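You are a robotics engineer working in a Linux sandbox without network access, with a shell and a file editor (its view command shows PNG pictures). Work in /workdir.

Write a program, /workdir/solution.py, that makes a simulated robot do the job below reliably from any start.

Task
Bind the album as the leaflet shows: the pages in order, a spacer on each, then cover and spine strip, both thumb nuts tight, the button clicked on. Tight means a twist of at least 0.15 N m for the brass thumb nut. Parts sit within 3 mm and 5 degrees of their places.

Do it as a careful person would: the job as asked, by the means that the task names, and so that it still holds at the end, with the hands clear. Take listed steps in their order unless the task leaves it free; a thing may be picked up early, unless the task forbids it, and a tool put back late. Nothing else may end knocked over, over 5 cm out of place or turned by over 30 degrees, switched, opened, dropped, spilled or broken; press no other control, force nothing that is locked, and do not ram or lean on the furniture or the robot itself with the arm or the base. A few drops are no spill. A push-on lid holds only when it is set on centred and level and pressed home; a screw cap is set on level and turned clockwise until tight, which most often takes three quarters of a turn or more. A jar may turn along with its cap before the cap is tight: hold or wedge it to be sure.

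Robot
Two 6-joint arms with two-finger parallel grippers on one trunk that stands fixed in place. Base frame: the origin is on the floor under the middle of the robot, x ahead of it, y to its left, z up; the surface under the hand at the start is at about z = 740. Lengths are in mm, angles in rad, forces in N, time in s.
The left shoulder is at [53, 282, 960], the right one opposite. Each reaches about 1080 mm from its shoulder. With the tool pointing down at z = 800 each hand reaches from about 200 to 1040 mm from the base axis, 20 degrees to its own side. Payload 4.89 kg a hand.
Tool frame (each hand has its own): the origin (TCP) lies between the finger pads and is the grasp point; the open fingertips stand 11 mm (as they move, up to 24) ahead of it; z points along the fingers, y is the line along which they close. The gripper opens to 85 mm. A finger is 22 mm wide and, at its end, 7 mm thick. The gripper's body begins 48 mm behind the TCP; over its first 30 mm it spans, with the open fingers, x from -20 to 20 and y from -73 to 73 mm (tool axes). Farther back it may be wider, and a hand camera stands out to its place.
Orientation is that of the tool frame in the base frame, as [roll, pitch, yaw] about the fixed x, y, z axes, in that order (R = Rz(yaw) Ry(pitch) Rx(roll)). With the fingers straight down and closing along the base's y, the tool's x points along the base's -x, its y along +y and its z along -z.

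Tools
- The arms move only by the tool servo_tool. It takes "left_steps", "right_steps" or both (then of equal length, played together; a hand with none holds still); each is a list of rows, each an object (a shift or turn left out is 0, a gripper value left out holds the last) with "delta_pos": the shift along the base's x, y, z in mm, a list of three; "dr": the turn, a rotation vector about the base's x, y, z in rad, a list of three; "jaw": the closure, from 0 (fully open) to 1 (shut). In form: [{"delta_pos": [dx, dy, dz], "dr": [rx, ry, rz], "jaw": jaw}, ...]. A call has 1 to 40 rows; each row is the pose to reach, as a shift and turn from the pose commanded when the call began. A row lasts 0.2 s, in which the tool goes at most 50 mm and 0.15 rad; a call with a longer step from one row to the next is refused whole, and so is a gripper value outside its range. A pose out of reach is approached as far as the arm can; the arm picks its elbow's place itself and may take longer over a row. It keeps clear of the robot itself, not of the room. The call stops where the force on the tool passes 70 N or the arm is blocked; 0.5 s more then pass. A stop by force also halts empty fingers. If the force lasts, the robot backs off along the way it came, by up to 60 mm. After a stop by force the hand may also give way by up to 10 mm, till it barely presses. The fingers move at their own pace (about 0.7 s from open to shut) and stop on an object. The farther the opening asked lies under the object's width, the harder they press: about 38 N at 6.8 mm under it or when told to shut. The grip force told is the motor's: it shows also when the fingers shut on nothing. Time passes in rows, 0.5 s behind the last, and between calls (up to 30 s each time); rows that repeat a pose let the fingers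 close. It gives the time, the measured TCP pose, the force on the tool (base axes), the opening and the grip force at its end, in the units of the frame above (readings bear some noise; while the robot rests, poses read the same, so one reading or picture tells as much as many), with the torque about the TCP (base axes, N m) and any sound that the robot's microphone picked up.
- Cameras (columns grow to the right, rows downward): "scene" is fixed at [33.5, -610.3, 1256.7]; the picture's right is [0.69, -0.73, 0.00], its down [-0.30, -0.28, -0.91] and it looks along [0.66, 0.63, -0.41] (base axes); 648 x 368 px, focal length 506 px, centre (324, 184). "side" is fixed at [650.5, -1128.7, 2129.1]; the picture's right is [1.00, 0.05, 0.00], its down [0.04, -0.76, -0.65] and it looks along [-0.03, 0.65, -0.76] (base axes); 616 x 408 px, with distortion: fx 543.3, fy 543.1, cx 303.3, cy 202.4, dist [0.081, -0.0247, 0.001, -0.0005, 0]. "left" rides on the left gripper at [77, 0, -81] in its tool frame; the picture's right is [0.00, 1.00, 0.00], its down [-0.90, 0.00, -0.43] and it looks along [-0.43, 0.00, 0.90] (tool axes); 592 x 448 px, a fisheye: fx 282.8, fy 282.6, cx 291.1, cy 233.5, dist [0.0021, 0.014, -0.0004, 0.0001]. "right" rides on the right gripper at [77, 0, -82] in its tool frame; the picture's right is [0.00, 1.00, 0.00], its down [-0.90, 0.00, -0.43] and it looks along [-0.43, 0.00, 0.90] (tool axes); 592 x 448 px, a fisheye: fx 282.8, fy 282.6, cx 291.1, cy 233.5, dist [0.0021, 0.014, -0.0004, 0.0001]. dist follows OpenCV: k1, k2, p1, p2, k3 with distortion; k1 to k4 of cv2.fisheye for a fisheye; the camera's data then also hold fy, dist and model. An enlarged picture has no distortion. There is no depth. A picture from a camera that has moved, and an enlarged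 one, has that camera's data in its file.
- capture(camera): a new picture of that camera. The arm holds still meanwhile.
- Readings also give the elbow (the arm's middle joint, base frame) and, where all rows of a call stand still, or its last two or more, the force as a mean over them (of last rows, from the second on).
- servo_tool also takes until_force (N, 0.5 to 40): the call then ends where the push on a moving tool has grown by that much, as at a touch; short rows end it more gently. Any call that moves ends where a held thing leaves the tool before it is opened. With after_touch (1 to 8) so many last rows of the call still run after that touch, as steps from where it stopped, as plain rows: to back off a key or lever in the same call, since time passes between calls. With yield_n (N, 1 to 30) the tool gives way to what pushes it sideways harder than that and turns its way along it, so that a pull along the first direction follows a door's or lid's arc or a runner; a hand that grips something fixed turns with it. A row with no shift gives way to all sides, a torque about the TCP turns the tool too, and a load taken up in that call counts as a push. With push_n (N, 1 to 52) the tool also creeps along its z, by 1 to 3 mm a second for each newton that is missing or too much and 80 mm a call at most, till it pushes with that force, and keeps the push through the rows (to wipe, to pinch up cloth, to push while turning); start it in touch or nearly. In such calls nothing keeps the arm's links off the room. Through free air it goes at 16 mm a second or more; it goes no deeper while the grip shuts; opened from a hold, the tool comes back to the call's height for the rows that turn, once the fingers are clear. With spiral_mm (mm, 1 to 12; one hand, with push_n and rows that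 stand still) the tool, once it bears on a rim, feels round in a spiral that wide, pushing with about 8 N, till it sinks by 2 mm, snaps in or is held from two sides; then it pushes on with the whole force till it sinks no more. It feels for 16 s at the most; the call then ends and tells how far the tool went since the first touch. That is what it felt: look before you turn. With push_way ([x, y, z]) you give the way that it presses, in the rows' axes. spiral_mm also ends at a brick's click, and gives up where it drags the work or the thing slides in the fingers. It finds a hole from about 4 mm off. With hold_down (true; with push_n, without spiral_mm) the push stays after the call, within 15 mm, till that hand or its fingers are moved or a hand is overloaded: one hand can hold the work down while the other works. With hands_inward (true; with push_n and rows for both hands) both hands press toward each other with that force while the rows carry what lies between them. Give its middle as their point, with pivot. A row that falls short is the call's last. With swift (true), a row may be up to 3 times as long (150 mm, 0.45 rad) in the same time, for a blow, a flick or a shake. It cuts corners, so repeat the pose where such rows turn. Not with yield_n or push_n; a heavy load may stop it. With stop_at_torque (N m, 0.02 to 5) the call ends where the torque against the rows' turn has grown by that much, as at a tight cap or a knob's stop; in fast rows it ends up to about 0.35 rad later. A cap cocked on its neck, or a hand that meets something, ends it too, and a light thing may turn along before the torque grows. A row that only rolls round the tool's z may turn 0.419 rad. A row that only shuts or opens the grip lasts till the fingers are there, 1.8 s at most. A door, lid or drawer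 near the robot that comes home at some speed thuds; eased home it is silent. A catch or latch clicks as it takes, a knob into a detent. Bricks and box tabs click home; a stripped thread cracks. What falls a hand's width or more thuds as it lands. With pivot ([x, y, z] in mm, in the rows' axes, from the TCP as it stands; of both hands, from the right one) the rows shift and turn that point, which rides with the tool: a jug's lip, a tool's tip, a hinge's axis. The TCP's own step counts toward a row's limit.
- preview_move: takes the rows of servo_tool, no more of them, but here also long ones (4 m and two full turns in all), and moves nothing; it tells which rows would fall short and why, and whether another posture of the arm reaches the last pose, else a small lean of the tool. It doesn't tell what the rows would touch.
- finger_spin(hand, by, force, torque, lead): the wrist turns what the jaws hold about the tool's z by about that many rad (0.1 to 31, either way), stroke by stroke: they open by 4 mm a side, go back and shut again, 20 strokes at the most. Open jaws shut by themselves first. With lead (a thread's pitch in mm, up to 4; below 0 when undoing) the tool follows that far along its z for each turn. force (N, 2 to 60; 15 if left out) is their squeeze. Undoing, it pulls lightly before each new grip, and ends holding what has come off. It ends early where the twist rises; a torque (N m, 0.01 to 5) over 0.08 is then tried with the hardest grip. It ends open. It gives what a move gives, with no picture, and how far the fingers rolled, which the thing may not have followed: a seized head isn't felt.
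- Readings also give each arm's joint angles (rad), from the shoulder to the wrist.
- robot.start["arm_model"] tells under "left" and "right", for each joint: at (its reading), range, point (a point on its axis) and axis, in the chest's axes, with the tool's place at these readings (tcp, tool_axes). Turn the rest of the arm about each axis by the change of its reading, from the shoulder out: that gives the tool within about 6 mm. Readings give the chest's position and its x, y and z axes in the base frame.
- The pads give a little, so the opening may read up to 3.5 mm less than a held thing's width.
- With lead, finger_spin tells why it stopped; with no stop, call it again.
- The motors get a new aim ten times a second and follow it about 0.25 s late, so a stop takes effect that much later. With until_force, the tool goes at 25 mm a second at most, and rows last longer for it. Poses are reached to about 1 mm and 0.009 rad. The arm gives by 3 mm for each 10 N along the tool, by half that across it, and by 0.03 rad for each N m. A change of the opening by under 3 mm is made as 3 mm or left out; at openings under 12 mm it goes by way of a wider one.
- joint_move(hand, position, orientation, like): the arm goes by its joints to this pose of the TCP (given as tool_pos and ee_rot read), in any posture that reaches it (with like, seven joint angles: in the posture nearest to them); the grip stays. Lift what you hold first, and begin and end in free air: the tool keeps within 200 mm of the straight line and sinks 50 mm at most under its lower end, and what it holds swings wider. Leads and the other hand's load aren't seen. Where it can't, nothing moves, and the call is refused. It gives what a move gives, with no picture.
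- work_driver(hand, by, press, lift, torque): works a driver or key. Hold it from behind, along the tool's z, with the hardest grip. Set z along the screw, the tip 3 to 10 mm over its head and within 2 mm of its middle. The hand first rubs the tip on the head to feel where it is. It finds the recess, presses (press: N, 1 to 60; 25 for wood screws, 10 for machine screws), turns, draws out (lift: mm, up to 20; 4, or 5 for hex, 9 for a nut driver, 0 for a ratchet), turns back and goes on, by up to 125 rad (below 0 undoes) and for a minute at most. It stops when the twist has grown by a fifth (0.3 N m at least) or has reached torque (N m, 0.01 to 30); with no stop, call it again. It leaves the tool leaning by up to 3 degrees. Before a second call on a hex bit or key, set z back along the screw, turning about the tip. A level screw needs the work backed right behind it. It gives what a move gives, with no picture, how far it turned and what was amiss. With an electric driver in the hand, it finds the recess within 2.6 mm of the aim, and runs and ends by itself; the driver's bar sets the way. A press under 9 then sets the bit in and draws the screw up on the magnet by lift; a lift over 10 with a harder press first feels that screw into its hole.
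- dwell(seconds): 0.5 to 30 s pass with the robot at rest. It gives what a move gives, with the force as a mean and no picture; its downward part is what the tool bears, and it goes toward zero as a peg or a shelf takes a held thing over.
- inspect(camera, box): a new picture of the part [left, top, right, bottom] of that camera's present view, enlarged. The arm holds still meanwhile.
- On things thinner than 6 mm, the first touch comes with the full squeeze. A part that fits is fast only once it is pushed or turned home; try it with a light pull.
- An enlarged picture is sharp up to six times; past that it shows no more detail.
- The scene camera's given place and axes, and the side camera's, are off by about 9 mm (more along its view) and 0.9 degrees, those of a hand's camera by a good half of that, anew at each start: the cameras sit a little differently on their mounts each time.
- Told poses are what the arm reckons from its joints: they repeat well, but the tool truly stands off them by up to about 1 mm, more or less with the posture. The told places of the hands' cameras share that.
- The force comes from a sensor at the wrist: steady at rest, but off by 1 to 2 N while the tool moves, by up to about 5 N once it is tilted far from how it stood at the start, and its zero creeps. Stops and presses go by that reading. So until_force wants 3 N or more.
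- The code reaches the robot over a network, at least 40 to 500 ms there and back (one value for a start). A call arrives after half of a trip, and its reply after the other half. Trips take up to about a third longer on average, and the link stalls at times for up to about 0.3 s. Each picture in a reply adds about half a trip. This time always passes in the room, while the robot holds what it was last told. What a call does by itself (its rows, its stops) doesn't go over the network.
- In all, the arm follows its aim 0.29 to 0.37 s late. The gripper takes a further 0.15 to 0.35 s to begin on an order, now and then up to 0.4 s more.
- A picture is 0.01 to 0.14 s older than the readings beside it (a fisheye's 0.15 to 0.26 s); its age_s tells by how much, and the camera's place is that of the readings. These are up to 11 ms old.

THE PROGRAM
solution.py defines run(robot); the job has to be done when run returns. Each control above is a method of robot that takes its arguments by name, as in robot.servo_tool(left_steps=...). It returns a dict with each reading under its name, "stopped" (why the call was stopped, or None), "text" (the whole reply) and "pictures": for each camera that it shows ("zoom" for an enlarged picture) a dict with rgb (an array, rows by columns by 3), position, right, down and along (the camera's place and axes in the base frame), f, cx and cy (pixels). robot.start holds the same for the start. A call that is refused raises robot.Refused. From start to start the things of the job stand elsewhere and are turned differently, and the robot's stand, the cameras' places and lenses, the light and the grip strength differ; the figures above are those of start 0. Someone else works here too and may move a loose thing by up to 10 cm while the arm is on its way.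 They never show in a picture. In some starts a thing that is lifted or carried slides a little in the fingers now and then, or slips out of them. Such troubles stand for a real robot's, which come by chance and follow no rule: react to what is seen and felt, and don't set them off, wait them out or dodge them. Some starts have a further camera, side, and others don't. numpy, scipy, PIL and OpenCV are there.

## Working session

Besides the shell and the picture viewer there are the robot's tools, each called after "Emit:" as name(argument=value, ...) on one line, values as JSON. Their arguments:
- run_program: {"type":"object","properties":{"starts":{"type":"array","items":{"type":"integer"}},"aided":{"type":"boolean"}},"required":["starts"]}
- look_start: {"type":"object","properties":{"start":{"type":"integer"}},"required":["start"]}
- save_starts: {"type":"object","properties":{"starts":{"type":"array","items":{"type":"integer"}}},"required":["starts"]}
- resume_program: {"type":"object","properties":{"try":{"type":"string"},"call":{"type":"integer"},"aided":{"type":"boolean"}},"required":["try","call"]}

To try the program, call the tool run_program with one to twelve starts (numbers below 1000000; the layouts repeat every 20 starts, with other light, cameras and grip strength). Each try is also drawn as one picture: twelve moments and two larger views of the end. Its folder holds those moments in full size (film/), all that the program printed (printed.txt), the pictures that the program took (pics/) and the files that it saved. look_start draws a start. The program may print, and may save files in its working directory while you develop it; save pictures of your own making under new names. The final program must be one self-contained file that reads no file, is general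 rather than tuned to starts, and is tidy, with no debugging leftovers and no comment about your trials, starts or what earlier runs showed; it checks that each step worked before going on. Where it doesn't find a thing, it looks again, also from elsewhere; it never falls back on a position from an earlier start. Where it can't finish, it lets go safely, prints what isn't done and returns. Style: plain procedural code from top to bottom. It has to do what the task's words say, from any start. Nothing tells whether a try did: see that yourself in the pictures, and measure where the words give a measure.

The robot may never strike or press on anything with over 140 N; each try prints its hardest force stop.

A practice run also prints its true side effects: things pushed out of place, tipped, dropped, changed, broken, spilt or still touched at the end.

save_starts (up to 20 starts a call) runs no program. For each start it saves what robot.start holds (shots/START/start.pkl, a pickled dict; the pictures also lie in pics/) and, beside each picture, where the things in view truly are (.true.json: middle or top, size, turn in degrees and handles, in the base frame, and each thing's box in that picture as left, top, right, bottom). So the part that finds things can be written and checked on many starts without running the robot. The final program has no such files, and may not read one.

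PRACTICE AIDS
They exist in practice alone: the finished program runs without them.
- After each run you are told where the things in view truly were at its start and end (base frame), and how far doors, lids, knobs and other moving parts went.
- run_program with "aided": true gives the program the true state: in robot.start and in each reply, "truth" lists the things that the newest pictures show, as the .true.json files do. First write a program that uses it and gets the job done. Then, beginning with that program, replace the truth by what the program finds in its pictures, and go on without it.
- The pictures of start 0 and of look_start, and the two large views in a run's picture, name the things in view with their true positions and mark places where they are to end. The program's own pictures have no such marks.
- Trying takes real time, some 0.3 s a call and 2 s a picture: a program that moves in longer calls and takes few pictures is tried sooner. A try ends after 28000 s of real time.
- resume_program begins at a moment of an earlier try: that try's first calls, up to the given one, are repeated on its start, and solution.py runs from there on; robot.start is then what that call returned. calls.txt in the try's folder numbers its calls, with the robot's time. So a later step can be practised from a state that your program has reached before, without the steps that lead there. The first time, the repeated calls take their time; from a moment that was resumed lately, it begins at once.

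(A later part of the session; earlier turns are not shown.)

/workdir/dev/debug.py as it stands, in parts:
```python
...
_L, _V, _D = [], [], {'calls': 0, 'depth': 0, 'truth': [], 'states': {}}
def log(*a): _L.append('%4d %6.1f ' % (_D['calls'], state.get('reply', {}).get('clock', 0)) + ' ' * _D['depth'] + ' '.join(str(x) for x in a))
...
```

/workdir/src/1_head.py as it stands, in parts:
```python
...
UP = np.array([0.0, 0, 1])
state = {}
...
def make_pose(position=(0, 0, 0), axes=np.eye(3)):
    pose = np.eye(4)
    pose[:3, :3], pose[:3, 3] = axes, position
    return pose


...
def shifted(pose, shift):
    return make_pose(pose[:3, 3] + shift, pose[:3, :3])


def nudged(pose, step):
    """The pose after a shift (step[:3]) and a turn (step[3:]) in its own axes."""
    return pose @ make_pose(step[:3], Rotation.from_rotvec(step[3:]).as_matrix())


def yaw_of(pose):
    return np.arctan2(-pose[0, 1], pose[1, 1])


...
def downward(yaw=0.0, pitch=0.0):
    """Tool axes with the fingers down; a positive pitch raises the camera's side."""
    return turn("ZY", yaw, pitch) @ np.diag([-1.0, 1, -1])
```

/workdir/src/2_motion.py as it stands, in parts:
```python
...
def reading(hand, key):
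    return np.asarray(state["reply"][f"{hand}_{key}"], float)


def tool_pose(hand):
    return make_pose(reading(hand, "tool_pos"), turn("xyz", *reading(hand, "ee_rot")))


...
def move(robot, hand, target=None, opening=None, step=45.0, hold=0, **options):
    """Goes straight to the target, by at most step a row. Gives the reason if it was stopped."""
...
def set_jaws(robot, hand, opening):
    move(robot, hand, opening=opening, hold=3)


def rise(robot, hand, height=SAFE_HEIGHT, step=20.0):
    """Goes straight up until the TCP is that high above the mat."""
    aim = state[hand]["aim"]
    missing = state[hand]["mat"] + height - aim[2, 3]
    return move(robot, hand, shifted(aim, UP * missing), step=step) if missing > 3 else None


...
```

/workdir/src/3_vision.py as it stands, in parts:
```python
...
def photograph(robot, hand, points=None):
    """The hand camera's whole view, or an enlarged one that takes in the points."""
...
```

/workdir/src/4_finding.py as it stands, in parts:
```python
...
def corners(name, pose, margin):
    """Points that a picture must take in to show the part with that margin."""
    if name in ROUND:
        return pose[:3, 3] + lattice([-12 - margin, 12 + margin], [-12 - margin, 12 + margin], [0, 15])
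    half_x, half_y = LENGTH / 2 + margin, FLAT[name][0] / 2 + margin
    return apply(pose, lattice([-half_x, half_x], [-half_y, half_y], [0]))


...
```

```bash
cd /workdir; cat src/4_finding.py; cat dev/debug.py dev/mkresume.py dev/build.sh dev/edit.py dev/off.py
```

```text
# ---------------------------------------------------------------- looking for the parts

def find_mat(views):
    """Notes the mat's middle and its far edge. Tells whether the mat was seen."""
    grid = plane([650, 0, MAT_HEIGHT], 400, 700, 4)
    green = np.max([sample(colour_map(view, "mat"), project(view, grid)) for view in views], 0) > 0.5
    count, labels, sizes, _ = cv2.connectedComponentsWithStats(cv2.medianBlur(np.uint8(green), 5))
    areas = sizes[1:, cv2.CC_STAT_AREA]
    if count < 2 or areas.max() < 4000:
        return False
    low, high = np.percentile(grid[labels == 1 + areas.argmax()], [0.3, 99.7], 0)
    state["mat middle"], state["mat end"] = (low + high) / 2, high[0]
    return True


def over_mat(hand, place, height=0.0):
    return np.array([place[0], place[1], state[hand]["mat"] + height])


def free_place(view, near, radius):
    """The point of the mat nearest to the given one that has bare mat all round it."""
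    grid = plane(over_mat(view["hand"], near), 160, 160, 2)
    bare = cv2.medianBlur(np.uint8(sample(colour_map(view, "mat"), project(view, grid)) > 0.4), 3)
    room = cv2.distanceTransform(np.pad(bare, 1), cv2.DIST_L2, 5)[1:-1, 1:-1] * 2
    cost = np.linalg.norm((grid - near)[..., :2], axis=2) + 20 * np.maximum(radius - room, 0)
    return grid.reshape(-1, 3)[cost.argmin()]


def corners(name, pose, margin):
    """Points that a picture must take in to show the part with that margin."""
    if name in ROUND:
        return pose[:3, 3] + lattice([-12 - margin, 12 + margin], [-12 - margin, 12 + margin], [0, 15])
    half_x, half_y = LENGTH / 2 + margin, FLAT[name][0] / 2 + margin
    return apply(pose, lattice([-half_x, half_x], [-half_y, half_y], [0]))


def is_bound_nut(view, pose):
    eye = view["camera"][:3, 3]
    sight = unit(apply(pose, UP * 10) - eye)
    return any(np.linalg.norm(np.cross(nut + UP * 10 - eye, sight)) < 14 for nut in state["bound nuts"])


def sightings(view, name, heights):
    """Rough poses of loose parts of that kind at these heights in a whole view, each with its score."""
    hand = view["hand"]
    span, below = view["camera"][2, 3] - state[hand]["mat"], view["tool"][:3, 3] - [20, 0, 0]
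    return [(score, pose) for height in heights
            for score, pose in detect(view, name, plane(over_mat(hand, below, height), 0.7 * span, span, 2))
            if not is_bound_nut(view, pose)]


def recognise(view, name, place):
    """The pose of the part that lies about that place in a close view, or None."""
    hand, best, least = view["hand"], None, 0.6 if name in FLAT else 0.45
    heights = (REST_HEIGHT, 0, 18, 26, -8, 36, 46, -16, 56) if name in FLAT else (0, 12, 44, 50, -9)
    first = place[2] - state[hand]["mat"]
    for height in [first] + [height for height in heights if abs(height - first) > 3]:
        for _, rough in detect(view, name, plane(over_mat(hand, place, height), 110, 110, 1.5), 3):
            if np.linalg.norm((rough[:3, 3] - place)[:2]) > 40 or is_bound_nut(view, rough):
                continue
            if name in FLAT:
                pose, support = measure_flat([view], name, rough, [3, 3, 5, 0.08, 0.08, 0.05], 0.85)
                rivals = [other for other in FLAT if FLAT[other][0] == FLAT[name][0]]
                alike = max(rivals, key=lambda other: likeness(view, other, pose)) == name
                alike = alike and likeness(view, name, pose) > 0.5
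            else:
                shifts = lattice(np.arange(-6, 6.1, 0.6), np.arange(-6, 6.1, 0.6), [0])
                pose, support = measure_round([view], name, resting_poses(name, rough[:3, 3]), shifts,
                                              [1, 1, 1, 0.05, 0.05, 0.05])
                alike = likeness(view, name, rough) > 0.55
            if alike and support > least:
                best, least = pose, support
            if least > 0.85:
                return best
    return best


def locate(robot, name, lost_at):
    """Finds a loose part, first of all near where one was lost. Gives a close view and its pose."""
    middle = state["mat middle"]
    rounds = [[station(hand)[:3, 3] for hand in SIDE]] * 2 + [[middle + [0, 0, 170]]]
    rounds += [[middle + [x, y, 170]] for y in (-170, -380, 170, 380) for x in (-110, 60)]
    if lost_at is not None:
        rounds.insert(0, [np.array([min(lost_at[0] + 30, middle[0] + 100), lost_at[1], middle[2] + 150])])
    for places in rounds:
        heights = [REST_HEIGHT, 0, 25, 45] if name in FLAT else [0, 44]
        found = [each for place in places for each in sightings(look_from(robot, hand_for(place), place), name,
                                                                heights[:1] if len(places) > 1 else heights)]
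        tried = []
        for score, guess in sorted(found, key=lambda each: -each[0] + (
                0 if lost_at is None else np.linalg.norm((each[1][:3, 3] - lost_at)[:2]) / 500)):
            place = guess[:3, 3]
            if score < 0.45 or len(tried) == 3 or any(np.linalg.norm((place - other)[:2]) < 20 for other in tried):
                continue
            tried.append(place)
            hand, yaw = hand_for(place), np.clip(yaw_of(guess), -1.6, 1.6)
            if state["album seen by"] != hand:
                look_at_album(robot, hand)
            lookout = over_mat(hand, place + turn("z", yaw) @ [10, 0, 0], SAFE_HEIGHT)
            view = look_from(robot, hand, lookout + UP * max(0, place[2] - middle[2] - 15), yaw,
                             corners(name, guess, 22 if name in FLAT else 34))
            pose = recognise(view, name, place)
            if pose is not None:
                return view, pose
    raise Unfinished(f"no loose {name} is to be found")


def hand_for(place):
    return "left" if place[1] > state["mat middle"][1] + 10 else "right"


def measure_pins(view, name, guesses, margin):
    """The album's pose by those of its pins, or None if they don't show."""
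    steps = np.arange(-margin, margin + 0.1, 0.3)
    both = len(PINS[name]) > 1
    spread = [2, 2, 0.7, 1e-3, 1e-3, 0.02] if both else [2, 2, 0.01, 1e-3, 1e-3, 1e-3]
    pose, support = measure_round([view], name, guesses, lattice(steps, steps, [0]), spread)
    return make_pose(pose[:3, 3], turn("z", yaw_of(pose))) if support > (0.7 if both else 0.55) else None


def look_at_album(robot, hand):
    """Photographs the album and notes where this hand sees it now: it has play in its jig."""
    album = state[hand]["album"]
    points = np.vstack([corners("back cover", shifted(album, UP * height), 6) for height in (0, 36)])
    view = look_from(robot, hand, album[:3, 3] + [30, 10, 100], 0, points)
    pose = measure_pins(view, list(PINS)[len(state["bound nuts"])], [album], 4)
    if pose is not None:
        state[hand]["album"] = make_pose([*pose[:2, 3], album[2, 3]], pose[:3, :3])
    state["album seen by"] = hand
    return view


# ---------------------------------------------------------------- getting ready

def calibrate_camera(robot, hand, name, guess):
    """Finds how the camera sits on the hand, from views of a waiting part and a touch on the mat."""
    arm, fits, place = state[hand], [], guess[:3, 3]
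    for x, y, z, yaw in [(10, 0, 0, 0), (10, 0, 0, 1.3), (10, 0, 0, -1.3),
                         (10, -60, 0, 0), (10, 60, 0, 0), (70, 0, 50, 0)]:
        view = look_from(robot, hand, over_mat(hand, place + [x, y, 0], SAFE_HEIGHT + z), yaw,
                         corners(name, guess, 30))
        guess = recognise(view, name, guess[:3, 3])
        if guess is None:
            return False
        fits.append((view, guess))
    mount, height, misfit = solve_mount(fits, name)
    if misfit > 0.5:
        return False
    arm["mount"] = shifted(mount, UP * (height - REST_HEIGHT - arm["mat"]))

    spot = free_place(photograph(robot, hand), (place + state["mat middle"]) / 2, 30)
    fingers = make_pose(spot + UP * reach(0), downward())
    move(robot, hand, shifted(fingers, UP * 75), 0)
    move(robot, hand, shifted(fingers, UP * 20), step=25)
    touched = move(robot, hand, shifted(fingers, UP * -20), step=2, until_force=4)
    arm["mat"] = reading(hand, "tool_pos")[2] - reach(0)
    arm["mount"] = shifted(mount, UP * (height - REST_HEIGHT - arm["mat"]))
    rise(robot, hand)
    return bool(touched)


def find_album(robot, hand):
    """Finds the back cover in its jig, and its posts. Tells whether it did."""
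    view = look_from(robot, hand, state["mat middle"] + [0, 20 * SIDE[hand], 170])
    for _, guess in sightings(view, "back cover", [JIG_HEIGHT])[:2]:
        place = guess[:3, 3]
        view = look_from(robot, hand, place + [30, 10, 100], 0, corners("back cover", guess, 25))
        for _, rough in detect(view, "back cover", plane(place, 110, 110, 1.5), 1):
            pose, _ = measure_flat([view], "back cover", rough, [3, 3, 0.1, 1e-3, 1e-3, 0.05], 0.85)
            pose = measure_pins(view, "posts", [pose, nudged(pose, [0, 0, 0, 0, 0, np.pi])], 4)
            if pose is not None:
                state[hand]["album"], state["album seen by"] = pose, hand
                return True
    return False


def get_ready(robot):
    """Finds the mat, and for each hand the camera's place, the mat's height and the album."""
    for hand in SIDE:
        picture = robot.start["pictures"].get(hand) or robot.capture(camera=hand)["pictures"][hand]
        mount = np.linalg.inv(tool_pose(hand)) @ told_camera(picture)
        _, green, blue = mat_colour(picture["rgb"])
        warmth = MAT_BLUE * green / blue
        state[hand].update({"told mount": mount, "mount": mount, "lens": picture,
                            "balance": np.float32([1 / warmth, 1, warmth])})
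    for x in (700, 500, 850, None):
        if find_mat([photograph(robot, hand) for hand in SIDE]):
            break
        if x is None:
            raise Unfinished("the mat is not to be found")
        for hand in SIDE:
            move(robot, hand, make_pose([x, 250 * SIDE[hand], MAT_HEIGHT + 330], downward()), OPEN, hold=2)

    for hand in ("right", "left"):
        for attempt in range(4):
            view = look_from(robot, hand, station(hand)[:3, 3])
            found = [(score - abs(pose[1, 3] - state["mat middle"][1] - 100 * SIDE[hand]) / 600, name, pose)
                     for name in STACK if FLAT[name][0] > 20
                     for score, pose in sightings(view, name, [REST_HEIGHT])[:1]]
            found.sort(key=lambda each: -each[0])
            if found and calibrate_camera(robot, hand, *found[attempt // 2 % len(found)][1:]):
                if find_album(robot, hand):
                    break
        else:
            raise Unfinished(f"the {hand} hand's camera cannot make out the parts")


# ================================================================ DEBUG WRAPPER (development only)
import pickle as _pk, time as _time, traceback as _tb
np.set_printoptions(precision=1, suppress=True, linewidth=250)
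_L, _V, _D = [], [], {'calls': 0, 'depth': 0, 'truth': [], 'states': {}}
def log(*a): _L.append('%4d %6.1f ' % (_D['calls'], state.get('reply', {}).get('clock', 0)) + ' ' * _D['depth'] + ' '.join(str(x) for x in a))
def _f(x):
    if isinstance(x, np.ndarray) and x.shape == (4, 4):
        return '<%s %s>' % (np.array2string(x[:3, 3], precision=2), np.degrees(Rotation.from_matrix(x[:3, :3]).as_euler('xyz')))
    if isinstance(x, np.ndarray): return str(x) if x.size < 5 else '.'
    if isinstance(x, dict): return 'v%s' % x.get('n')
    if isinstance(x, (list, tuple)): return '(' + ','.join(_f(y) for y in x[:3]) + ')'
    if isinstance(x, (float, np.floating)): return '%.2f' % x
    return '' if isinstance(x, _Robot) else str(x)
def _wrap(name, nargs=9, enter=False):
    fn = globals()[name]
    def wrapper(*a, **k):
        head = name + ' ' + ' '.join(_f(x) for x in a[:nargs])
        if enter:
            log('>>', head)
            if _D['depth'] == 0: _D['states'][_D['calls']] = _pk.dumps(_slim())
        _D['depth'] += 1
        try: r = fn(*a, **k)
        finally: _D['depth'] -= 1
        if r is not None or not enter: log(' '.join((head + ' = ' + _f(r)).split()))
        return r
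    globals()[name] = wrapper
def _slim():
    return {k: (dict(v, lens={a: (b if a != 'rgb' else np.zeros(b.shape[:2] + (0,))) for a, b in v.get('lens', {}).items()}) if k in SIDE else v) for k, v in state.items() if k != 'reply'}
class _Robot:
    def __init__(s, r): s._r = r; s.start = r.start; s.Refused = r.Refused
    def __getattr__(s, n):
        def call(**k):
            r = getattr(s._r, n)(**k); _D['calls'] += 1
            if n in ('capture', 'inspect'): _D['truth'] = r.get('truth', [])
            elif n != 'preview_move':
                h = k.get('hand') or ('left' if 'left_steps' in k else 'right')
                t = r['text'].split('\n'); i = [j for j, l in enumerate(t) if l.startswith('chest axes')]
                ex = [l[:110] for l in t[:i[0]] if 'heard' in l] + [l[:130 if 'changed by as' not in l else 17] for l in t[i[0] + 1:]]
                if ex or r['stopped'] or 'push_n' in k or _D.get('all'):
                    log('  *', n, h, {a: b for a, b in k.items() if 'steps' not in a and a != 'hand'}, r[h + '_tool_pos'], 'F', r[h + '_wrist_force'], 'w', r[h + '_width'], r[h + '_grip_force'], ex)
            return r
        return call
_make_view = make_view
def make_view(hand, picture):
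    v = _make_view(hand, picture); v['n'] = len(_V)
    _V.append(dict({k: x for k, x in v.items() if k != 'rgb'}, png=cv2.imencode('.png', v['rgb'])[1], truth=_D['truth'], width=float(reading(hand, 'width'))))
    return v
def _true(name, place):
    T = [t for t in _D['truth'] if all(w in t['name'].split() for w in name.split())]
    if T:
        t = min(T, key=lambda t: np.linalg.norm(np.array(t['centre']) - place)); log('    truth', name, t['centre'][:2], t['foot_top_z'][0], 'yaw', t['yaw'], 'tilt', t['tilt'])
for _n, _a in [('measure_flat', 2), ('measure_round', 2), ('recognise', 3), ('solve_mount', 0), ('free_place', 1), ('measure_held', 3), ('grip', 3), ('thread', 3), ('set_on', 3), ('height_on_pin', 3), ('tighten', 4), ('press_on', 4), ('calibrate_camera', 3), ('find_album', 2), ('tip_over', 5)]: _wrap(_n, _a)
for _n in ('get_ready', 'stack_part', 'fasten'): _wrap(_n, enter=True)
_sightings = sightings
def sightings(view, name, heights):
    r = _sightings(view, name, heights); log('sightings', _f(view), name, ' '.join('%.2f@%d,%d,%d' % (s, *p[:3, 3]) for s, p in sorted(r, key=lambda e: -e[0])[:5])); return r
_locate = locate
def locate(robot, name, lost_at):
    if lost_at is not None: log('!! RETRY', name, lost_at)
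    r = _locate(robot, name, lost_at); _true(name, r[1][:3, 3]); return r
_run = run
def run(robot):
    t = _time.time()
    try: _run(_Robot(robot))
    except BaseException: log(_tb.format_exc()); raise
    finally:
        log('END real %.0f s, cpu %.0f s' % (_time.time() - t, _time.process_time()))
        print(_L[-1], '; retries:', [l.split('RETRY')[1][:12] for l in _L if 'RETRY' in l])
        open('log.txt', 'w').write('\n'.join(_L) + '\n')
        _pk.dump({'views': _V, 'state': _slim(), 'states': _D['states']}, open('views.pkl', 'wb'))
"""mkresume.py RUN CALL > addon: restores the state of that moment; follow with a `def job(robot)`."""
import sys,pickle,base64,zlib,glob
d=pickle.load(open(glob.glob(f'/workdir/runs/{sys.argv[1]}/views.pkl')[0],'rb'))
k=max(c for c in d['states'] if c<=int(sys.argv[2]))
print(f'''
import base64 as _b, zlib as _z
def _run(robot):
    state.update(_pk.loads(_z.decompress(_b.b64decode({base64.b64encode(zlib.compress(d['states'][k]))!r}))))
    state['reply'] = robot.start
    for h in SIDE: state[h]['aim'] = tool_pose(h)
    job(robot)
''')
#!/bin/bash
# build.sh [extra files...]: the program plus development add-ons
cd /workdir; cat src/*.py "$@" > solution.py; python3 -m py_compile solution.py && python3 -m pyflakes solution.py 2>/dev/null; rm -rf __pycache__; wc -l solution.py
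import re
def sub(f,a,b,n=1):
    p='/workdir/src/'+f if '/' not in f else '/workdir/'+f; s=open(p).read()
    assert s.count(a)>=1 and (n==0 or s.count(a)==n),(f,a,s.count(a)); open(p,'w').write(s.replace(a,b))
def func(f,name,new):
    p='/workdir/src/'+f; s=open(p).read()
    m=re.search(r'^def %s\(.*?(?=^\n\n\S|\Z)'%name,s,re.S|re.M); assert m,name
    s=s[:m.start()]+new.strip('\n')+'\n'+s[m.end():] if new else s[:m.start()]+s[m.end():].lstrip('\n')
    open(p,'w').write(s)
"""Offline harness."""
import sys, pickle, time, os, glob
import numpy as np, cv2
sys.path.insert(0,'/workdir/dev')
from mont import mont
np.set_printoptions(precision=2,suppress=True,linewidth=200)
for f in sorted(glob.glob('/workdir/src/*.py')): exec(compile(open(f).read(),f,'exec'))
def init(s):
    d=pickle.load(open(f'/workdir/shots/{s}/start.pkl','rb')); state['reply']=d
    for h in SIDE:
        p=d['pictures'][h]; m=np.linalg.inv(tool_pose(h))@told_camera(p); c=mat_colour(p['rgb']); w=MAT_BLUE*c[1]/c[2]
        state[h]={'told mount':m,'mount':m,'lens':p,'balance':np.float32([1/w,1,w]),'mat':749.,'aim':tool_pose(h)}
    return d
def V(d):
    state['reply']=d['read']; return make_view(d['hand'],d['pic'])
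def load(run,s):
    init(s); D=pickle.load(open(f'/workdir/runs/{run}_start{s}/data.pkl','rb'))
    for h,m in pickle.load(open(f'/workdir/dev/mount{s}.pkl','rb')).items(): state[h]['mount']=m
    return D
def views(folder):
    """Views of a debug run (dicts with truth and tag); also sets the state."""
    d=pickle.load(open(glob.glob(f'/workdir/runs/{folder}*/views.pkl')[0],'rb')); state.update(d['state'])
    for v in d['views']: v['rgb']=cv2.imdecode(v.pop('png'),1)
    return d['views']
def short(n):
    for k in list(FLAT)+list(ROUND):
        if all(w in n.split() for w in k.split()): return k
def draw(view,name,pose,im=None,crop=False):
    im=view['rgb'].copy() if im is None else im
    px=seen_edges(view,name,pose)[1]
    for u in px: cv2.circle(im,tuple(np.rint(np.clip(u,-1e4,1e4)*8).astype(int)),6,(255,0,255),-1,cv2.LINE_AA,3)
    if crop:
        c=(px.min(0)+px.max(0))/2; r=(px.max(0)-px.min(0)).max()*0.7
        im=cv2.resize(cv2.getRectSubPix(im,(int(2*r),int(2*r)),tuple(map(float,c))),(crop,crop),interpolation=cv2.INTER_AREA)
    return im
def fmt(P): return f"{P[:3,3]} {np.degrees(Rotation.from_matrix(P[:3,:3]).as_euler('xyz'))}"
```

```bash
cd /workdir; tail -n 60 solution.py | cut -c1-220; cat runs/011_start1/log.txt | tail -40 | cut -c1-250
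```

```text
    globals()[name] = wrapper
def _slim():
    return {k: (dict(v, lens={a: (b if a != 'rgb' else np.zeros(b.shape[:2] + (0,))) for a, b in v.get('lens', {}).items()}) if k in SIDE else v) for k, v in state.items() if k != 'reply'}
class _Robot:
    def __init__(s, r): s._r = r; s.start = r.start; s.Refused = r.Refused
    def __getattr__(s, n):
        def call(**k):
            r = getattr(s._r, n)(**k); _D['calls'] += 1
            if n in ('capture', 'inspect'): _D['truth'] = r.get('truth', [])
            elif n != 'preview_move':
                h = k.get('hand') or ('left' if 'left_steps' in k else 'right')
                t = r['text'].split('\n'); i = [j for j, l in enumerate(t) if l.startswith('chest axes')]
                ex = [l[:110] for l in t[:i[0]] if 'heard' in l] + [l[:130 if 'changed by as' not in l else 17] for l in t[i[0] + 1:]]
                if ex or r['stopped'] or 'push_n' in k or _D.get('all'):
                    log('  *', n, h, {a: b for a, b in k.items() if 'steps' not in a and a != 'hand'}, r[h + '_tool_pos'], 'F', r[h + '_wrist_force'], 'w', r[h + '_width'], r[h + '_grip_force'], ex)
            return r
        return call
_make_view = make_view
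def make_view(hand, picture):
    v = _make_view(hand, picture); v['n'] = len(_V)
    _V.append(dict({k: x for k, x in v.items() if k != 'rgb'}, png=cv2.imencode('.png', v['rgb'])[1], truth=_D['truth'], width=float(reading(hand, 'width'))))
    return v
def _true(name, place):
    T = [t for t in _D['truth'] if all(w in t['name'].split() for w in name.split())]
    if T:
        t = min(T, key=lambda t: np.linalg.norm(np.array(t['centre']) - place)); log('    truth', name, t['centre'][:2], t['foot_top_z'][0], 'yaw', t['yaw'], 'tilt', t['tilt'])
for _n, _a in [('measure_flat', 2), ('measure_round', 2), ('recognise', 3), ('solve_mount', 0), ('free_place', 1), ('measure_held', 3), ('grip', 3), ('thread', 3), ('set_on', 3), ('height_on_pin', 3), ('tighten', 4), ('p
for _n in ('get_ready', 'stack_part', 'fasten'): _wrap(_n, enter=True)
_sightings = sightings
def sightings(view, name, heights):
    r = _sightings(view, name, heights); log('sightings', _f(view), name, ' '.join('%.2f@%d,%d,%d' % (s, *p[:3, 3]) for s, p in sorted(r, key=lambda e: -e[0])[:5])); return r
_locate = locate
def locate(robot, name, lost_at):
    if lost_at is not None: log('!! RETRY', name, lost_at)
    r = _locate(robot, name, lost_at); _true(name, r[1][:3, 3]); return r
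_run = run
def run(robot):
    t = _time.time()
    try: _run(_Robot(robot))
    except BaseException: log(_tb.format_exc()); raise
    finally:
        log('END real %.0f s, cpu %.0f s' % (_time.time() - t, _time.process_time()))
        print(_L[-1], '; retries:', [l.split('RETRY')[1][:12] for l in _L if 'RETRY' in l])
        open('log.txt', 'w').write('\n'.join(_L) + '\n')
        _pk.dump({'views': _V, 'state': _slim(), 'states': _D['states']}, open('views.pkl', 'wb'))

import base64 as _b, zlib as _z
def _run(robot):
    state.update(_pk.loads(_z.decompress(_b.b64decode(b'eJzNVmtQE1cUDiRAShUZAattKbEjGBQoob6KxbstOGnJEFojtIw6mMeGjeZlklWiPEIoBGQrVtaCVrRWncrg0JdO/eF4o9YCVnxhxyoqilrGkhbHMp3WYundTZZawTQ/e37s7t17Ht+555xvrkOwNfRpHiultJgKV5lI
    state['reply'] = robot.start
    for h in SIDE: state[h]['aim'] = tool_pose(h)
    job(robot)

def job(robot):
    h='left'
    def txt(): log([l for l in state['reply']['text'].split('\n') if not l.startswith(('right','chest','truth','left_wrist','left_elbow','left_grip'))])
    txt()
    home=state['bound nuts'][1]
    g=make_pose(home+UP*(3+24.3),downward(2.2))
    move(robot,h,shifted(g,UP*25),33,hold=3); txt()
   0  791.2 ['clock: 791.2', 'left_tool_pos: [593.6, -11.1, 848.9]', 'left_ee_rot: [-3.138, 0.014, 2.086]', 'left_width: 32.4', 'left_joint angles: [0.48, 0.611, 0.0, 1.55, 2.171, 1.56, -0.576]', "left joints allow a turn about the tool's z of: [2.44
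   1  795.7 ['clock: 795.7', 'left_tool_pos: [593.3, -11.9, 848.2]', 'left_ee_rot: [3.133, 0.007, -0.398]', 'left_width: 32.4', 'left_joint angles: [0.482, 0.62, 0.0, 1.534, 2.147, 1.562, -3.058]', 'left hand out of reach, approached as far as the ar
   1  795.7 END real 4 s, cpu 0 s
```

```bash
cd /workdir; cat runs/011_start1/log.txt | cut -c1-900; echo; cat runs/009_start1/log.txt | cut -c1-330 | tail -50; grep -n "finger_spin" runs/008_start1/log.txt | cut -c1-600
```

```text
   0  791.2 ['clock: 791.2', 'left_tool_pos: [593.6, -11.1, 848.9]', 'left_ee_rot: [-3.138, 0.014, 2.086]', 'left_width: 32.4', 'left_joint angles: [0.48, 0.611, 0.0, 1.55, 2.171, 1.56, -0.576]', "left joints allow a turn about the tool's z of: [2.443, -3.491]"]
   1  795.7 ['clock: 795.7', 'left_tool_pos: [593.3, -11.9, 848.2]', 'left_ee_rot: [3.133, 0.007, -0.398]', 'left_width: 32.4', 'left_joint angles: [0.482, 0.62, 0.0, 1.534, 2.147, 1.562, -3.058]', 'left hand out of reach, approached as far as the arm can: row 19 (row 19: joint 6 at its end (1 is at the shoulder); short by 1.0 mm and 0.122 rad)', "left joints allow a turn about the tool's z of: [0.0, -6.109]"]
   1  795.7 END real 4 s, cpu 0 s

  28  832.1   height_on_pin left button = -0.92
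  28  832.1  press_on left [549.1 -37.9 792.5] 1.12 = True
  31  835.3   * servo_tool left {} [594.0, -11.0, 846.6] F [0.2, -1.0, -0.3] w 33.3 0.0 []
  32  840.4   * servo_tool left {} [593.9, -11.1, 821.6] F [0.6, -0.9, 0.1] w 33.3 0.1 []
  33  842.4   * servo_tool left {} [594.0, -11.2, 821.8] F [1.1, -1.4, -0.2] w 21.3 44.0 []
  34  844.3   * servo_tool left {} [593.9, -11.1, 821.8] F [1.0, -1.4, 0.2] w 21.3 43.8 []
  34  845.8 T [180.  90.  80.]
  35  845.8   * servo_tool left {} [594.0, -11.1, 821.8] F [-1.1, -3.2, -0.1] w 21.3 43.9 []
  35  847.2 yaw -0.034 T [100. -40. 200.]
  36  847.2   * servo_tool left {} [594.1, -11.2, 821.8] F [-0.1, -2.8, -0.2] w 21.3 44.3 []
  36  848.7 yaw -0.077 T [150. -30. 130.]
  37  848.7   * servo_tool left {} [594.1, -11.0, 821.8] F [0.6, -2.3, -0.3] w 21.3 44.1 []
  37  850.2 yaw -0.114 T [210. 110. 150.]
  38  850.2   * servo_tool left {} [594.0, -11.3, 821.8] F [0.0, -2.7, -0.3] w 21.3 43.8 []
  38  851.6 yaw -0.156 T [180.  40. 160.]
  39  851.6   * servo_tool left {} [594.0, -10.6, 821.8] F [1.4, -2.6, -0.3] w 21.3 43.5 []
  39  853.1 yaw -0.189 T [110. 130. 210.]
  40  853.1   * servo_tool left {} [593.9, -11.2, 821.8] F [0.1, -2.7, -0.6] w 21.3 44.2 []
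  40  854.6 yaw -0.231 T [ 70.  60. 170.]
  41  854.6   * servo_tool left {} [593.9, -11.3, 821.8] F [0.5, -2.1, -0.9] w 21.3 43.4 []
  41  856.0 yaw -0.271 T [150.  30. 170.]
  42  856.0   * servo_tool left {} [594.0, -11.1, 821.8] F [-0.7, -3.5, -0.3] w 21.3 44.0 []
  42  857.5 yaw -0.313 T [100.  20. 200.]
  43  857.5   * servo_tool left {} [593.8, -11.0, 821.8] F [-1.1, -0.7, 0.1] w 21.3 43.6 []
  43  859.0 yaw -0.28 T [220. 130. -30.]
  44  859.0   * servo_tool left {} [593.8, -10.9, 821.8] F [1.0, -0.3, -0.8] w 21.3 44.0 []
  44  860.4 yaw -0.24 T [160.  80. -20.]
  45  860.4   * servo_tool left {} [593.9, -10.8, 821.8] F [1.5, -1.3, -0.4] w 21.3 43.8 []
  45  861.9 yaw -0.201 T [210. 160. -10.]
  46  861.9   * servo_tool left {} [593.9, -10.8, 821.8] F [0.5, -0.6, 0.3] w 21.3 44.0 []
  46  863.4 yaw -0.161 T [180. 150. -20.]
  47  863.4   * servo_tool left {} [593.9, -10.8, 821.8] F [0.8, -0.6, 0.7] w 21.3 44.1 []
  47  864.8 yaw -0.117 T [200. 200. -10.]
  48  864.8   * servo_tool left {} [593.9, -10.8, 821.8] F [0.2, -1.1, 0.6] w 21.3 44.2 []
  48  866.3 yaw -0.084 T [260.  80.   0.]
  49  866.3   * servo_tool left {} [593.9, -10.7, 821.8] F [0.2, -0.6, -0.1] w 21.3 44.5 []
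  49  867.8 yaw -0.041 T [200.  80.   0.]
  50  867.8   * servo_tool left {} [593.9, -10.7, 821.8] F [0.2, -0.7, 0.5] w 21.3 43.6 []
  50  869.2 yaw 0.002 T [200.  70. -20.]
  51  869.2   * servo_tool left {} [593.9, -10.7, 821.8] F [1.3, -0.7, -0.5] w 21.3 44.3 []
  51  870.7 yaw 0.039 T [120. 110. -10.]
  52  870.7   * servo_tool left {} [593.9, -10.6, 821.8] F [0.4, -0.8, -0.8] w 21.3 44.1 []
  52  872.1 yaw 0.082 T [150.  40.   0.]
  53  872.1   * servo_tool left {} [593.8, -10.6, 821.8] F [0.9, -1.5, -0.4] w 21.3 44.0 []
  53  873.6 yaw 0.119 T [230.  20.  10.]
  54  873.6   * servo_tool left {} [593.8, -10.6, 821.8] F [0.6, -1.0, -0.2] w 21.3 43.5 []
  54  875.1 yaw 0.165 T [230. 130.   0.]
  55  875.1   * servo_tool left {} [593.8, -10.6, 821.8] F [0.7, -1.2, -0.4] w 33.3 0.0 []
  56  877.0   * servo_tool left {} [593.7, -10.4, 849.1] F [0.5, -1.1, -1.3] w 33.3 0.0 []
  56  878.0 END real 255 s, cpu 2 s
213: 323  434.0     * finger_spin left {'by': 31, 'force': 15, 'torque': 0.25, 'lead': 0.8} [513.2, -11.8, 824.8] F [0.0, -0.7, -0.5] w 34.5 0.1 ['fingers rolled: 18.85', 'strokes: 7']
216: 326  499.0     * finger_spin left {'by': 31, 'force': 15, 'torque': 0.25, 'lead': 0.8} [513.1, -10.6, 823.2] F [0.2, -0.6, -0.1] w 33.9 0.0 ['fingers rolled: 15.708', 'strokes: 6']
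219: 329  562.0     * finger_spin left {'by': 31, 'force': 15, 'torque': 0.25, 'lead': 0.8} [513.1, -10.7, 822.7] F [0.2, -0.7, -0.5] w 33.3 0.0 ['fingers rolled: 3.176', 'strokes: 4', 'stopped: the twist at the wrist rose to the torque asked for']
235: 355  627.3     * finger_spin left {'by': 31, 'force': 15, 'torque': 0.25, 'lead': 0.8} [593.2, -10.9, 825.8] F [0.9, -1.6, -0.1] w 32.4 0.0 ['fingers rolled: 18.85', 'strokes: 7']
238: 358  692.1     * finger_spin left {'by': 31, 'force': 15, 'torque': 0.25, 'lead': 0.8} [592.1, -10.6, 826.4] F [0.4, -1.5, -0.8] w 32.4 0.1 ['fingers rolled: 15.708', 'strokes: 6']
241: 361  755.1     * finger_spin left {'by': 31, 'force': 15, 'torque': 0.25, 'lead': 0.8} [593.4, -10.9, 822.5] F [0.6, -0.9, -0.7] w 32.4 0.0 ['fingers rolled: 3.543', 'strokes: 4', 'stopped: the twist at the wrist rose to the torque asked for']
```

```bash
cd /workdir; python3 dev/mkresume.py 008_start1 364 > /tmp/res.py; cat >> /tmp/res.py <<'EOF'
def job(robot):
    h='left'
    home=state['bound nuts'][1]
    def T(tag): log(tag,'yaw %.3f'%yaw_of(tool_pose(h)),'j6 %.2f'%reading(h,'joint angles')[-1],'T',1000*reading(h,'wrist_torque'),'F',reading(h,'wrist_force'),'w',reading(h,'width'), state['reply']['stopped'])
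    def truth():
        photograph(robot,h,corners('nut',make_pose(home),10))
        for t in _D['truth']:
            if 'nut' in t['name'] and np.linalg.norm(np.array(t['centre'])-home)<20: log('   ',{k:v for k,v in t.items() if k not in('box','size')})
    g=make_pose(home+UP*(3+24.3),downward(1.3))
    move(robot,h,shifted(g,UP*25),33,hold=3); T('above')
    move(robot,h,g,step=4,until_force=6); move(robot,h,hold=4); T('open'); truth()
    set_jaws(robot,h,0); move(robot,h,hold=4); T('grip')
    t0=reading(h,'wrist_torque')[2]
    for i in range(22):
        move(robot,h,nudged(state[h]['aim'],[0,0,0,0,0,0.2]),hold=5); T('turn')
        if i%5==4: truth()
        if abs(reading(h,'wrist_torque')[2]-t0)>0.3: break
    truth()
    set_jaws(robot,h,33); move(robot,h,hold=4); T('open'); truth()
    log(state['reply']['text'][:1500])
EOF
dev/build.sh dev/debug.py /tmp/res.py
```

```text
1212 solution.py
```

Emit:
resume_program(try="008_start1", call=364, aided=true)

```text
start 1: the program ran to its end; ended at 853 s after 36 calls; force stops 0; side effects: none; picture: runs/012_start1/film.png
truly, at the start (base frame, mm): green album page middle [683.0, 295.0, 762.0], turned -90.0 degrees; kraft spacer middle [683.0, -280.0, 761.0], turned -90.0 degrees; pink album page middle [578.0, 95.0, 762.0], turned -90.0 degrees; kraft spacer middle [683.0, -327.0, 761.0], turned -90.0 degrees; yellow album page middle [711.0, 145.0, 762.0], turned -90.0 degrees; kraft spacer middle [683.0, -374.0, 761.0], turned -90.0 degrees; blue album page middle [578.0, 195.0, 762.0], turned -90.0 degrees; kraft spacer middle [711.0, -233.0, 761.0], turned -90.0 degrees; album front cover middle [578.0, -155.0, 764.0], turned -90.0 degrees; red spine strip middle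 [578.0, -230.0, 760.0], turned -90.0 degrees; brass thumb nut middle [745.0, 45.0, 755.0], turned -15.0 degrees; brass thumb nut middle [718.0, 86.0, 755.0], turned -10.0 degrees; ivory cover button middle [610.0, 41.0, 755.0], turned -19.0 degrees; album back cover middle [553.0, -30.0, 783.0], turned -90.0 degrees; album project board middle [623.0, -30.0, 752.0], turned -90.0 degrees; album leaflet middle [899.0, 15.0, 873.0], turned -91.0 degrees
truly, at the end (base frame, mm): green album page middle [553.0, -30.0, 767.0], turned -91.0 degrees; kraft spacer middle [553.0, -11.0, 768.0], turned -91.0 degrees; pink album page middle [553.0, -30.0, 774.0], turned -91.0 degrees; kraft spacer middle [554.0, -11.0, 781.0], turned -91.0 degrees; yellow album page middle [553.0, -30.0, 780.0], turned -91.0 degrees; kraft spacer middle [553.0, -10.0, 775.0], turned -91.0 degrees; blue album page middle [552.0, -30.0, 787.0], turned -91.0 degrees; kraft spacer middle [553.0, -10.0, 788.0], turned -91.0 degrees; album front cover middle [553.0, -29.0, 795.0], turned -91.0 degrees; red spine strip middle [553.0, -11.0, 794.0], turned -91.0 degrees; brass thumb nut middle [593.0, -11.0, 802.0], turned -139.0 degrees; brass thumb nut middle [513.0, -10.0, 802.0], turned -55.0 degrees; ivory cover button middle [610.0, 41.0, 755.0], turned -19.0 degrees; album back cover middle [553.0, -30.0, 783.0], turned -91.0 degrees; album project board middle [623.0, -30.0, 752.0], turned -90.0 degrees; album leaflet middle [899.0, 15.0, 873.0], turned -91.0 degrees
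  36  853.0 END real 276 s, cpu 1 s ; retries: []
```

```bash
cd /workdir; cat runs/012_start1/log.txt | cut -c1-420
```

```text
   1  795.9 above yaw 1.302 j6 1.78 T [110. 100.  40.] F [ 0.6 -0.6 -0.3] w 32.4 None
   3  799.7 open yaw 1.302 j6 1.78 T [140.  70.  40.] F [ 0.4 -0.8 -0.1] w 32.4 None
   4  799.7     {'name': 'brass thumb nut', 'centre': [594.0, -11.0, 802.0], 'yaw': -67.0, 'tilt': 0, 'foot_top_z': [795.0, 809.0]}
   6  803.5 grip yaw 1.302 j6 1.78 T [180. 130.  50.] F [ 0.5 -0.8 -0.2] w 22.8 None
   7  805.6 turn yaw 1.109 j6 1.59 T [110.  20. 130.] F [ 0.1 -0.4  0. ] w 22.8 None
   8  807.6 turn yaw 0.906 j6 1.39 T [220.  20. 150.] F [ 0.6 -1.  -0.5] w 22.8 None
   9  809.7 turn yaw 0.709 j6 1.19 T [ 80.  30. 120.] F [ 0.1 -0.2  0.5] w 22.8 None
  10  811.8 turn yaw 0.503 j6 0.98 T [180. 100. -10.] F [ 0.2 -0.4 -0.4] w 21.6 None
  11  813.8 turn yaw 0.302 j6 0.79 T [ 50. -20. 220.] F [ 1.6 -3.6 -0.6] w 21.6 None
  12  813.8     {'name': 'brass thumb nut', 'centre': [594.0, -11.0, 802.0], 'yaw': -93.0, 'tilt': 0, 'foot_top_z': [795.0, 809.0]}
  13  816.0 turn yaw 0.107 j6 0.59 T [130. -70. 190.] F [ 0.  -1.8  0. ] w 21.6 None
  14  818.0 turn yaw -0.093 j6 0.39 T [ 50. -70. 200.] F [-0.2 -2.6 -0.5] w 21.6 None
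  15  820.1 turn yaw -0.287 j6 0.20 T [ 50. 100. 240.] F [-0.4 -3.8 -0.7] w 21.6 None
  16  822.2 turn yaw -0.496 j6 -0.01 T [ 70.   0. 210.] F [-0.4 -3.6 -0.6] w 22.8 None
  17  824.2 turn yaw -0.690 j6 -0.21 T [ 80. 170. 190.] F [-0.4 -3.3 -0.5] w 22.8 None
  18  824.2     {'name': 'brass thumb nut', 'centre': [594.0, -11.0, 802.0], 'yaw': -128.0, 'tilt': 1, 'foot_top_z': [795.0, 809.0]}
  19  826.4 turn yaw -0.899 j6 -0.41 T [230.   0.  20.] F [-0.2 -1.3 -0.5] w 22.5 None
  20  828.5 turn yaw -1.095 j6 -0.61 T [170. -90. 200.] F [-1.9 -2.5 -0.5] w 21.3 None
  21  830.5 turn yaw -1.292 j6 -0.81 T [230. -60. 250.] F [-0.7 -0.5  0.3] w 22.5 None
  22  832.6 turn yaw -1.491 j6 -1.01 T [200. -50. 250.] F [ 1.8 -2.  -0.9] w 22.8 None
  23  834.6 turn yaw -1.695 j6 -1.21 T [230.  40. 130.] F [ 1.1 -1.4 -0.9] w 22.5 None
  24  834.6     {'name': 'brass thumb nut', 'centre': [594.0, -11.0, 802.0], 'yaw': -132.0, 'tilt': 0, 'foot_top_z': [795.0, 809.0]}
  25  836.8 turn yaw -1.892 j6 -1.41 T [160. -40. 160.] F [ 0.4 -0.8 -0.5] w 21.3 None
  26  838.9 turn yaw -2.089 j6 -1.61 T [200. 160. 260.] F [ 1.2 -0.7  0.1] w 21.9 None
  27  840.9 turn yaw -2.291 j6 -1.81 T [190.  20. 230.] F [ 1.9 -1.7 -0.5] w 22.8 None
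  28  843.0 turn yaw -2.493 j6 -2.01 T [140. -50. 160.] F [ 0.6 -1.2 -0.7] w 22.8 None
  29  845.1 turn yaw -2.695 j6 -2.21 T [200.  40.  10.] F [ 0.5 -0.9 -0.6] w 21.6 None
  30  845.1     {'name': 'brass thumb nut', 'centre': [593.0, -11.0, 802.0], 'yaw': -134.0, 'tilt': 0, 'foot_top_z': [795.0, 809.0]}
  31  847.2 turn yaw -2.891 j6 -2.41 T [ 60.  70. 270.] F [ 2.6 -2.4  0. ] w 21.9 None
  32  849.3 turn yaw -3.088 j6 -2.61 T [160.   0. 230.] F [ 0.6 -1.6 -0.5] w 22.8 None
  33  849.3     {'name': 'brass thumb nut', 'centre': [593.0, -11.0, 802.0], 'yaw': -139.0, 'tilt': 1, 'foot_top_z': [795.0, 809.0]}
  35  853.0 open yaw -3.097 j6 -2.62 T [140.  90.  30.] F [ 0.5 -0.8 -0.6] w 33.6 None
  36  853.0     {'name': 'brass thumb nut', 'centre': [593.0, -11.0, 802.0], 'yaw': -139.0, 'tilt': 0, 'foot_top_z': [795.0, 809.0]}
  36  853.0 clock: 853.0
left_tool_pos: [593.9, -11.3, 823.5]
left_ee_rot: [3.136, 0.005, 0.045]
left_wrist_force: [0.5, -0.8, -0.6]
left_mean force: [0.59, -0.92, -0.67]
left_wrist_torque: [0.14, 0.09, 0.03]
left_width: 33.6
left_grip_force: 0.0
left_joint angles: [0.48, 0.651, 0.0, 1.555, 2.204, 1.564, -2.616]
left_elbow: [285.1, 295.2, 1298.1]
right_tool_pos: [649.7, -291.7, 988.7]
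right_ee_rot: [3.14, 0.002, 3.141]
right_wrist_force: [1.2, -0.1, 0.1]
right_mean force: [1.24, 0.07, -0.19]
right_wrist_torque: [0.01, 0.18, -0.02]
right_width: 85.2
right_grip_force: 0.0
right_joint angles: [-0.01, 0.288, 0.0, 1.641, 1.93, 1.569, -0.01]
right_elbow: [181.0, -414.1, 1368.0]
left joints allow a turn about the tool's z of: [0.349, -5.585]
chest position: [0.2, -0.1, 960.0]
chest axes: [[1.0, 0.0, 0.0], [0.0, 1.0, 0.0], [0.0, 0.0, 1.0]]
  36  853.0 END real 276 s, cpu 1 s
```

```bash
cd /workdir; grep -ho "w [0-9.]* [0-9.]*" runs/00[5-8]*/log.txt runs/00[5-7]*/printed.txt 2>/dev/null | head -0; for r in runs/008*; do echo $r $(grep -o "w [0-9.]* [0-9.]*" $r/log.txt | awk '{print $3}' | sort -n | tail -3); done
python3 dev/mkresume.py 008_start1 364 > /tmp/res.py; cat >> /tmp/res.py <<'EOF'
def job(robot):
    h='left'
    def T(tag): log(tag,'yaw %.1f'%np.degrees(yaw_of(tool_pose(h))),'T',1000*reading(h,'wrist_torque'),'F',reading(h,'wrist_force'),'w',reading(h,'width'),reading(h,'grip_force'), state['reply']['stopped'])
    def truth():
        photograph(robot,h,corners('nut',make_pose(home),10))
        for t in _D['truth']:
            if 'nut' in t['name'] and np.linalg.norm(np.array(t['centre'])-home)<20: log('    nut',t['yaw'],t['foot_top_z']); return t['yaw']
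    home=state['bound nuts'][1]
    g=make_pose(home+UP*(2+24.3),downward(0))
    move(robot,h,shifted(g,UP*25),33,hold=3)
    move(robot,h,g,step=4,until_force=6); move(robot,h,hold=4); T('open')
    for tq in (0.1,0.15,0.2,0.25,0.3,0.35,0.45):
        y=truth(); y=(y+22.5)%45+20
        move(robot,h,make_pose(g[:3,3],downward(np.radians(y))),hold=4); T('open')
        set_jaws(robot,h,0); move(robot,h,hold=2); T('grip')
        state['reply']=robot.servo_tool(left_steps=[{'dr':[0,0,-0.025*(i+1)]} for i in range(40)],stop_at_torque=tq); state[h]['aim']=tool_pose(h); T('turn %.2f'%tq)
        state['reply']=robot.dwell(seconds=3); T('dwell')
        set_jaws(robot,h,33)
    truth()
    rise(robot,h)
    home=state['bound nuts'][0]
    g=make_pose(home+UP*(2+24.3),downward(0))
    move(robot,h,shifted(g,UP*27),33,hold=3)
    move(robot,h,g,step=4,until_force=6); move(robot,h,hold=4); T('open'); truth()
    for tq,f in ((0.25,15),(0.25,60),(0.35,15),(0.45,15)):
        state['reply']=robot.finger_spin(hand=h,by=3,torque=tq,force=f,lead=0.8); state[h]['aim']=tool_pose(h); truth()
    rise(robot,h)
EOF
dev/build.sh dev/debug.py /tmp/res.py
```

```text
runs/008_start0 22.9 27.7 29.2
runs/008_start1 26.1 35.3 35.6
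runs/008_start11 21.2 25.0 28.3
runs/008_start9 23.1 23.4 27.9
1219 solution.py
```

Emit:
resume_program(try="008_start1", call=364, aided=true)

```text
start 1: the program ran to its end; ended at 963 s after 67 calls; force stops 0; side effects: none; picture: runs/013_start1/film.png
truly, at the start (base frame, mm): green album page middle [683.0, 295.0, 762.0], turned -90.0 degrees; kraft spacer middle [683.0, -280.0, 761.0], turned -90.0 degrees; pink album page middle [578.0, 95.0, 762.0], turned -90.0 degrees; kraft spacer middle [683.0, -327.0, 761.0], turned -90.0 degrees; yellow album page middle [711.0, 145.0, 762.0], turned -90.0 degrees; kraft spacer middle [683.0, -374.0, 761.0], turned -90.0 degrees; blue album page middle [578.0, 195.0, 762.0], turned -90.0 degrees; kraft spacer middle [711.0, -233.0, 761.0], turned -90.0 degrees; album front cover middle [578.0, -155.0, 764.0], turned -90.0 degrees; red spine strip middle [578.0, -230.0, 760.0], turned -90.0 degrees; brass thumb nut middle [745.0, 45.0, 755.0], turned -15.0 degrees; brass thumb nut middle [718.0, 86.0, 755.0], turned -10.0 degrees; ivory cover button middle [610.0, 41.0, 755.0], turned -19.0 degrees; album back cover middle [553.0, -30.0, 783.0], turned -90.0 degrees; album project board middle [623.0, -30.0, 752.0], turned -90.0 degrees; album leaflet middle [899.0, 15.0, 873.0], turned -91.0 degrees
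truly, at the end (base frame, mm): green album page middle [553.0, -29.0, 767.0], turned -90.0 degrees; kraft spacer middle [554.0, -11.0, 768.0], turned -90.0 degrees; pink album page middle [553.0, -30.0, 774.0], turned -90.0 degrees; kraft spacer middle [554.0, -10.0, 781.0], turned -90.0 degrees; yellow album page middle [554.0, -29.0, 780.0], turned -90.0 degrees; kraft spacer middle [554.0, -10.0, 775.0], turned -90.0 degrees; blue album page middle [553.0, -29.0, 786.0], turned -90.0 degrees; kraft spacer middle [554.0, -10.0, 788.0], turned -90.0 degrees; album front cover middle [554.0, -29.0, 795.0], turned -90.0 degrees; red spine strip middle [554.0, -11.0, 794.0], turned -90.0 degrees; brass thumb nut middle [594.0, -10.0, 802.0], turned -99.0 degrees; brass thumb nut middle [514.0, -10.0, 802.0], turned -95.0 degrees; ivory cover button middle [610.0, 41.0, 755.0], turned -19.0 degrees; album back cover middle [554.0, -29.0, 783.0], turned -90.0 degrees; album project board middle [623.0, -30.0, 752.0], turned -90.0 degrees; album leaflet middle [899.0, 15.0, 873.0], turned -91.0 degrees
  67  962.7 END real 580 s, cpu 1 s ; retries: []
```

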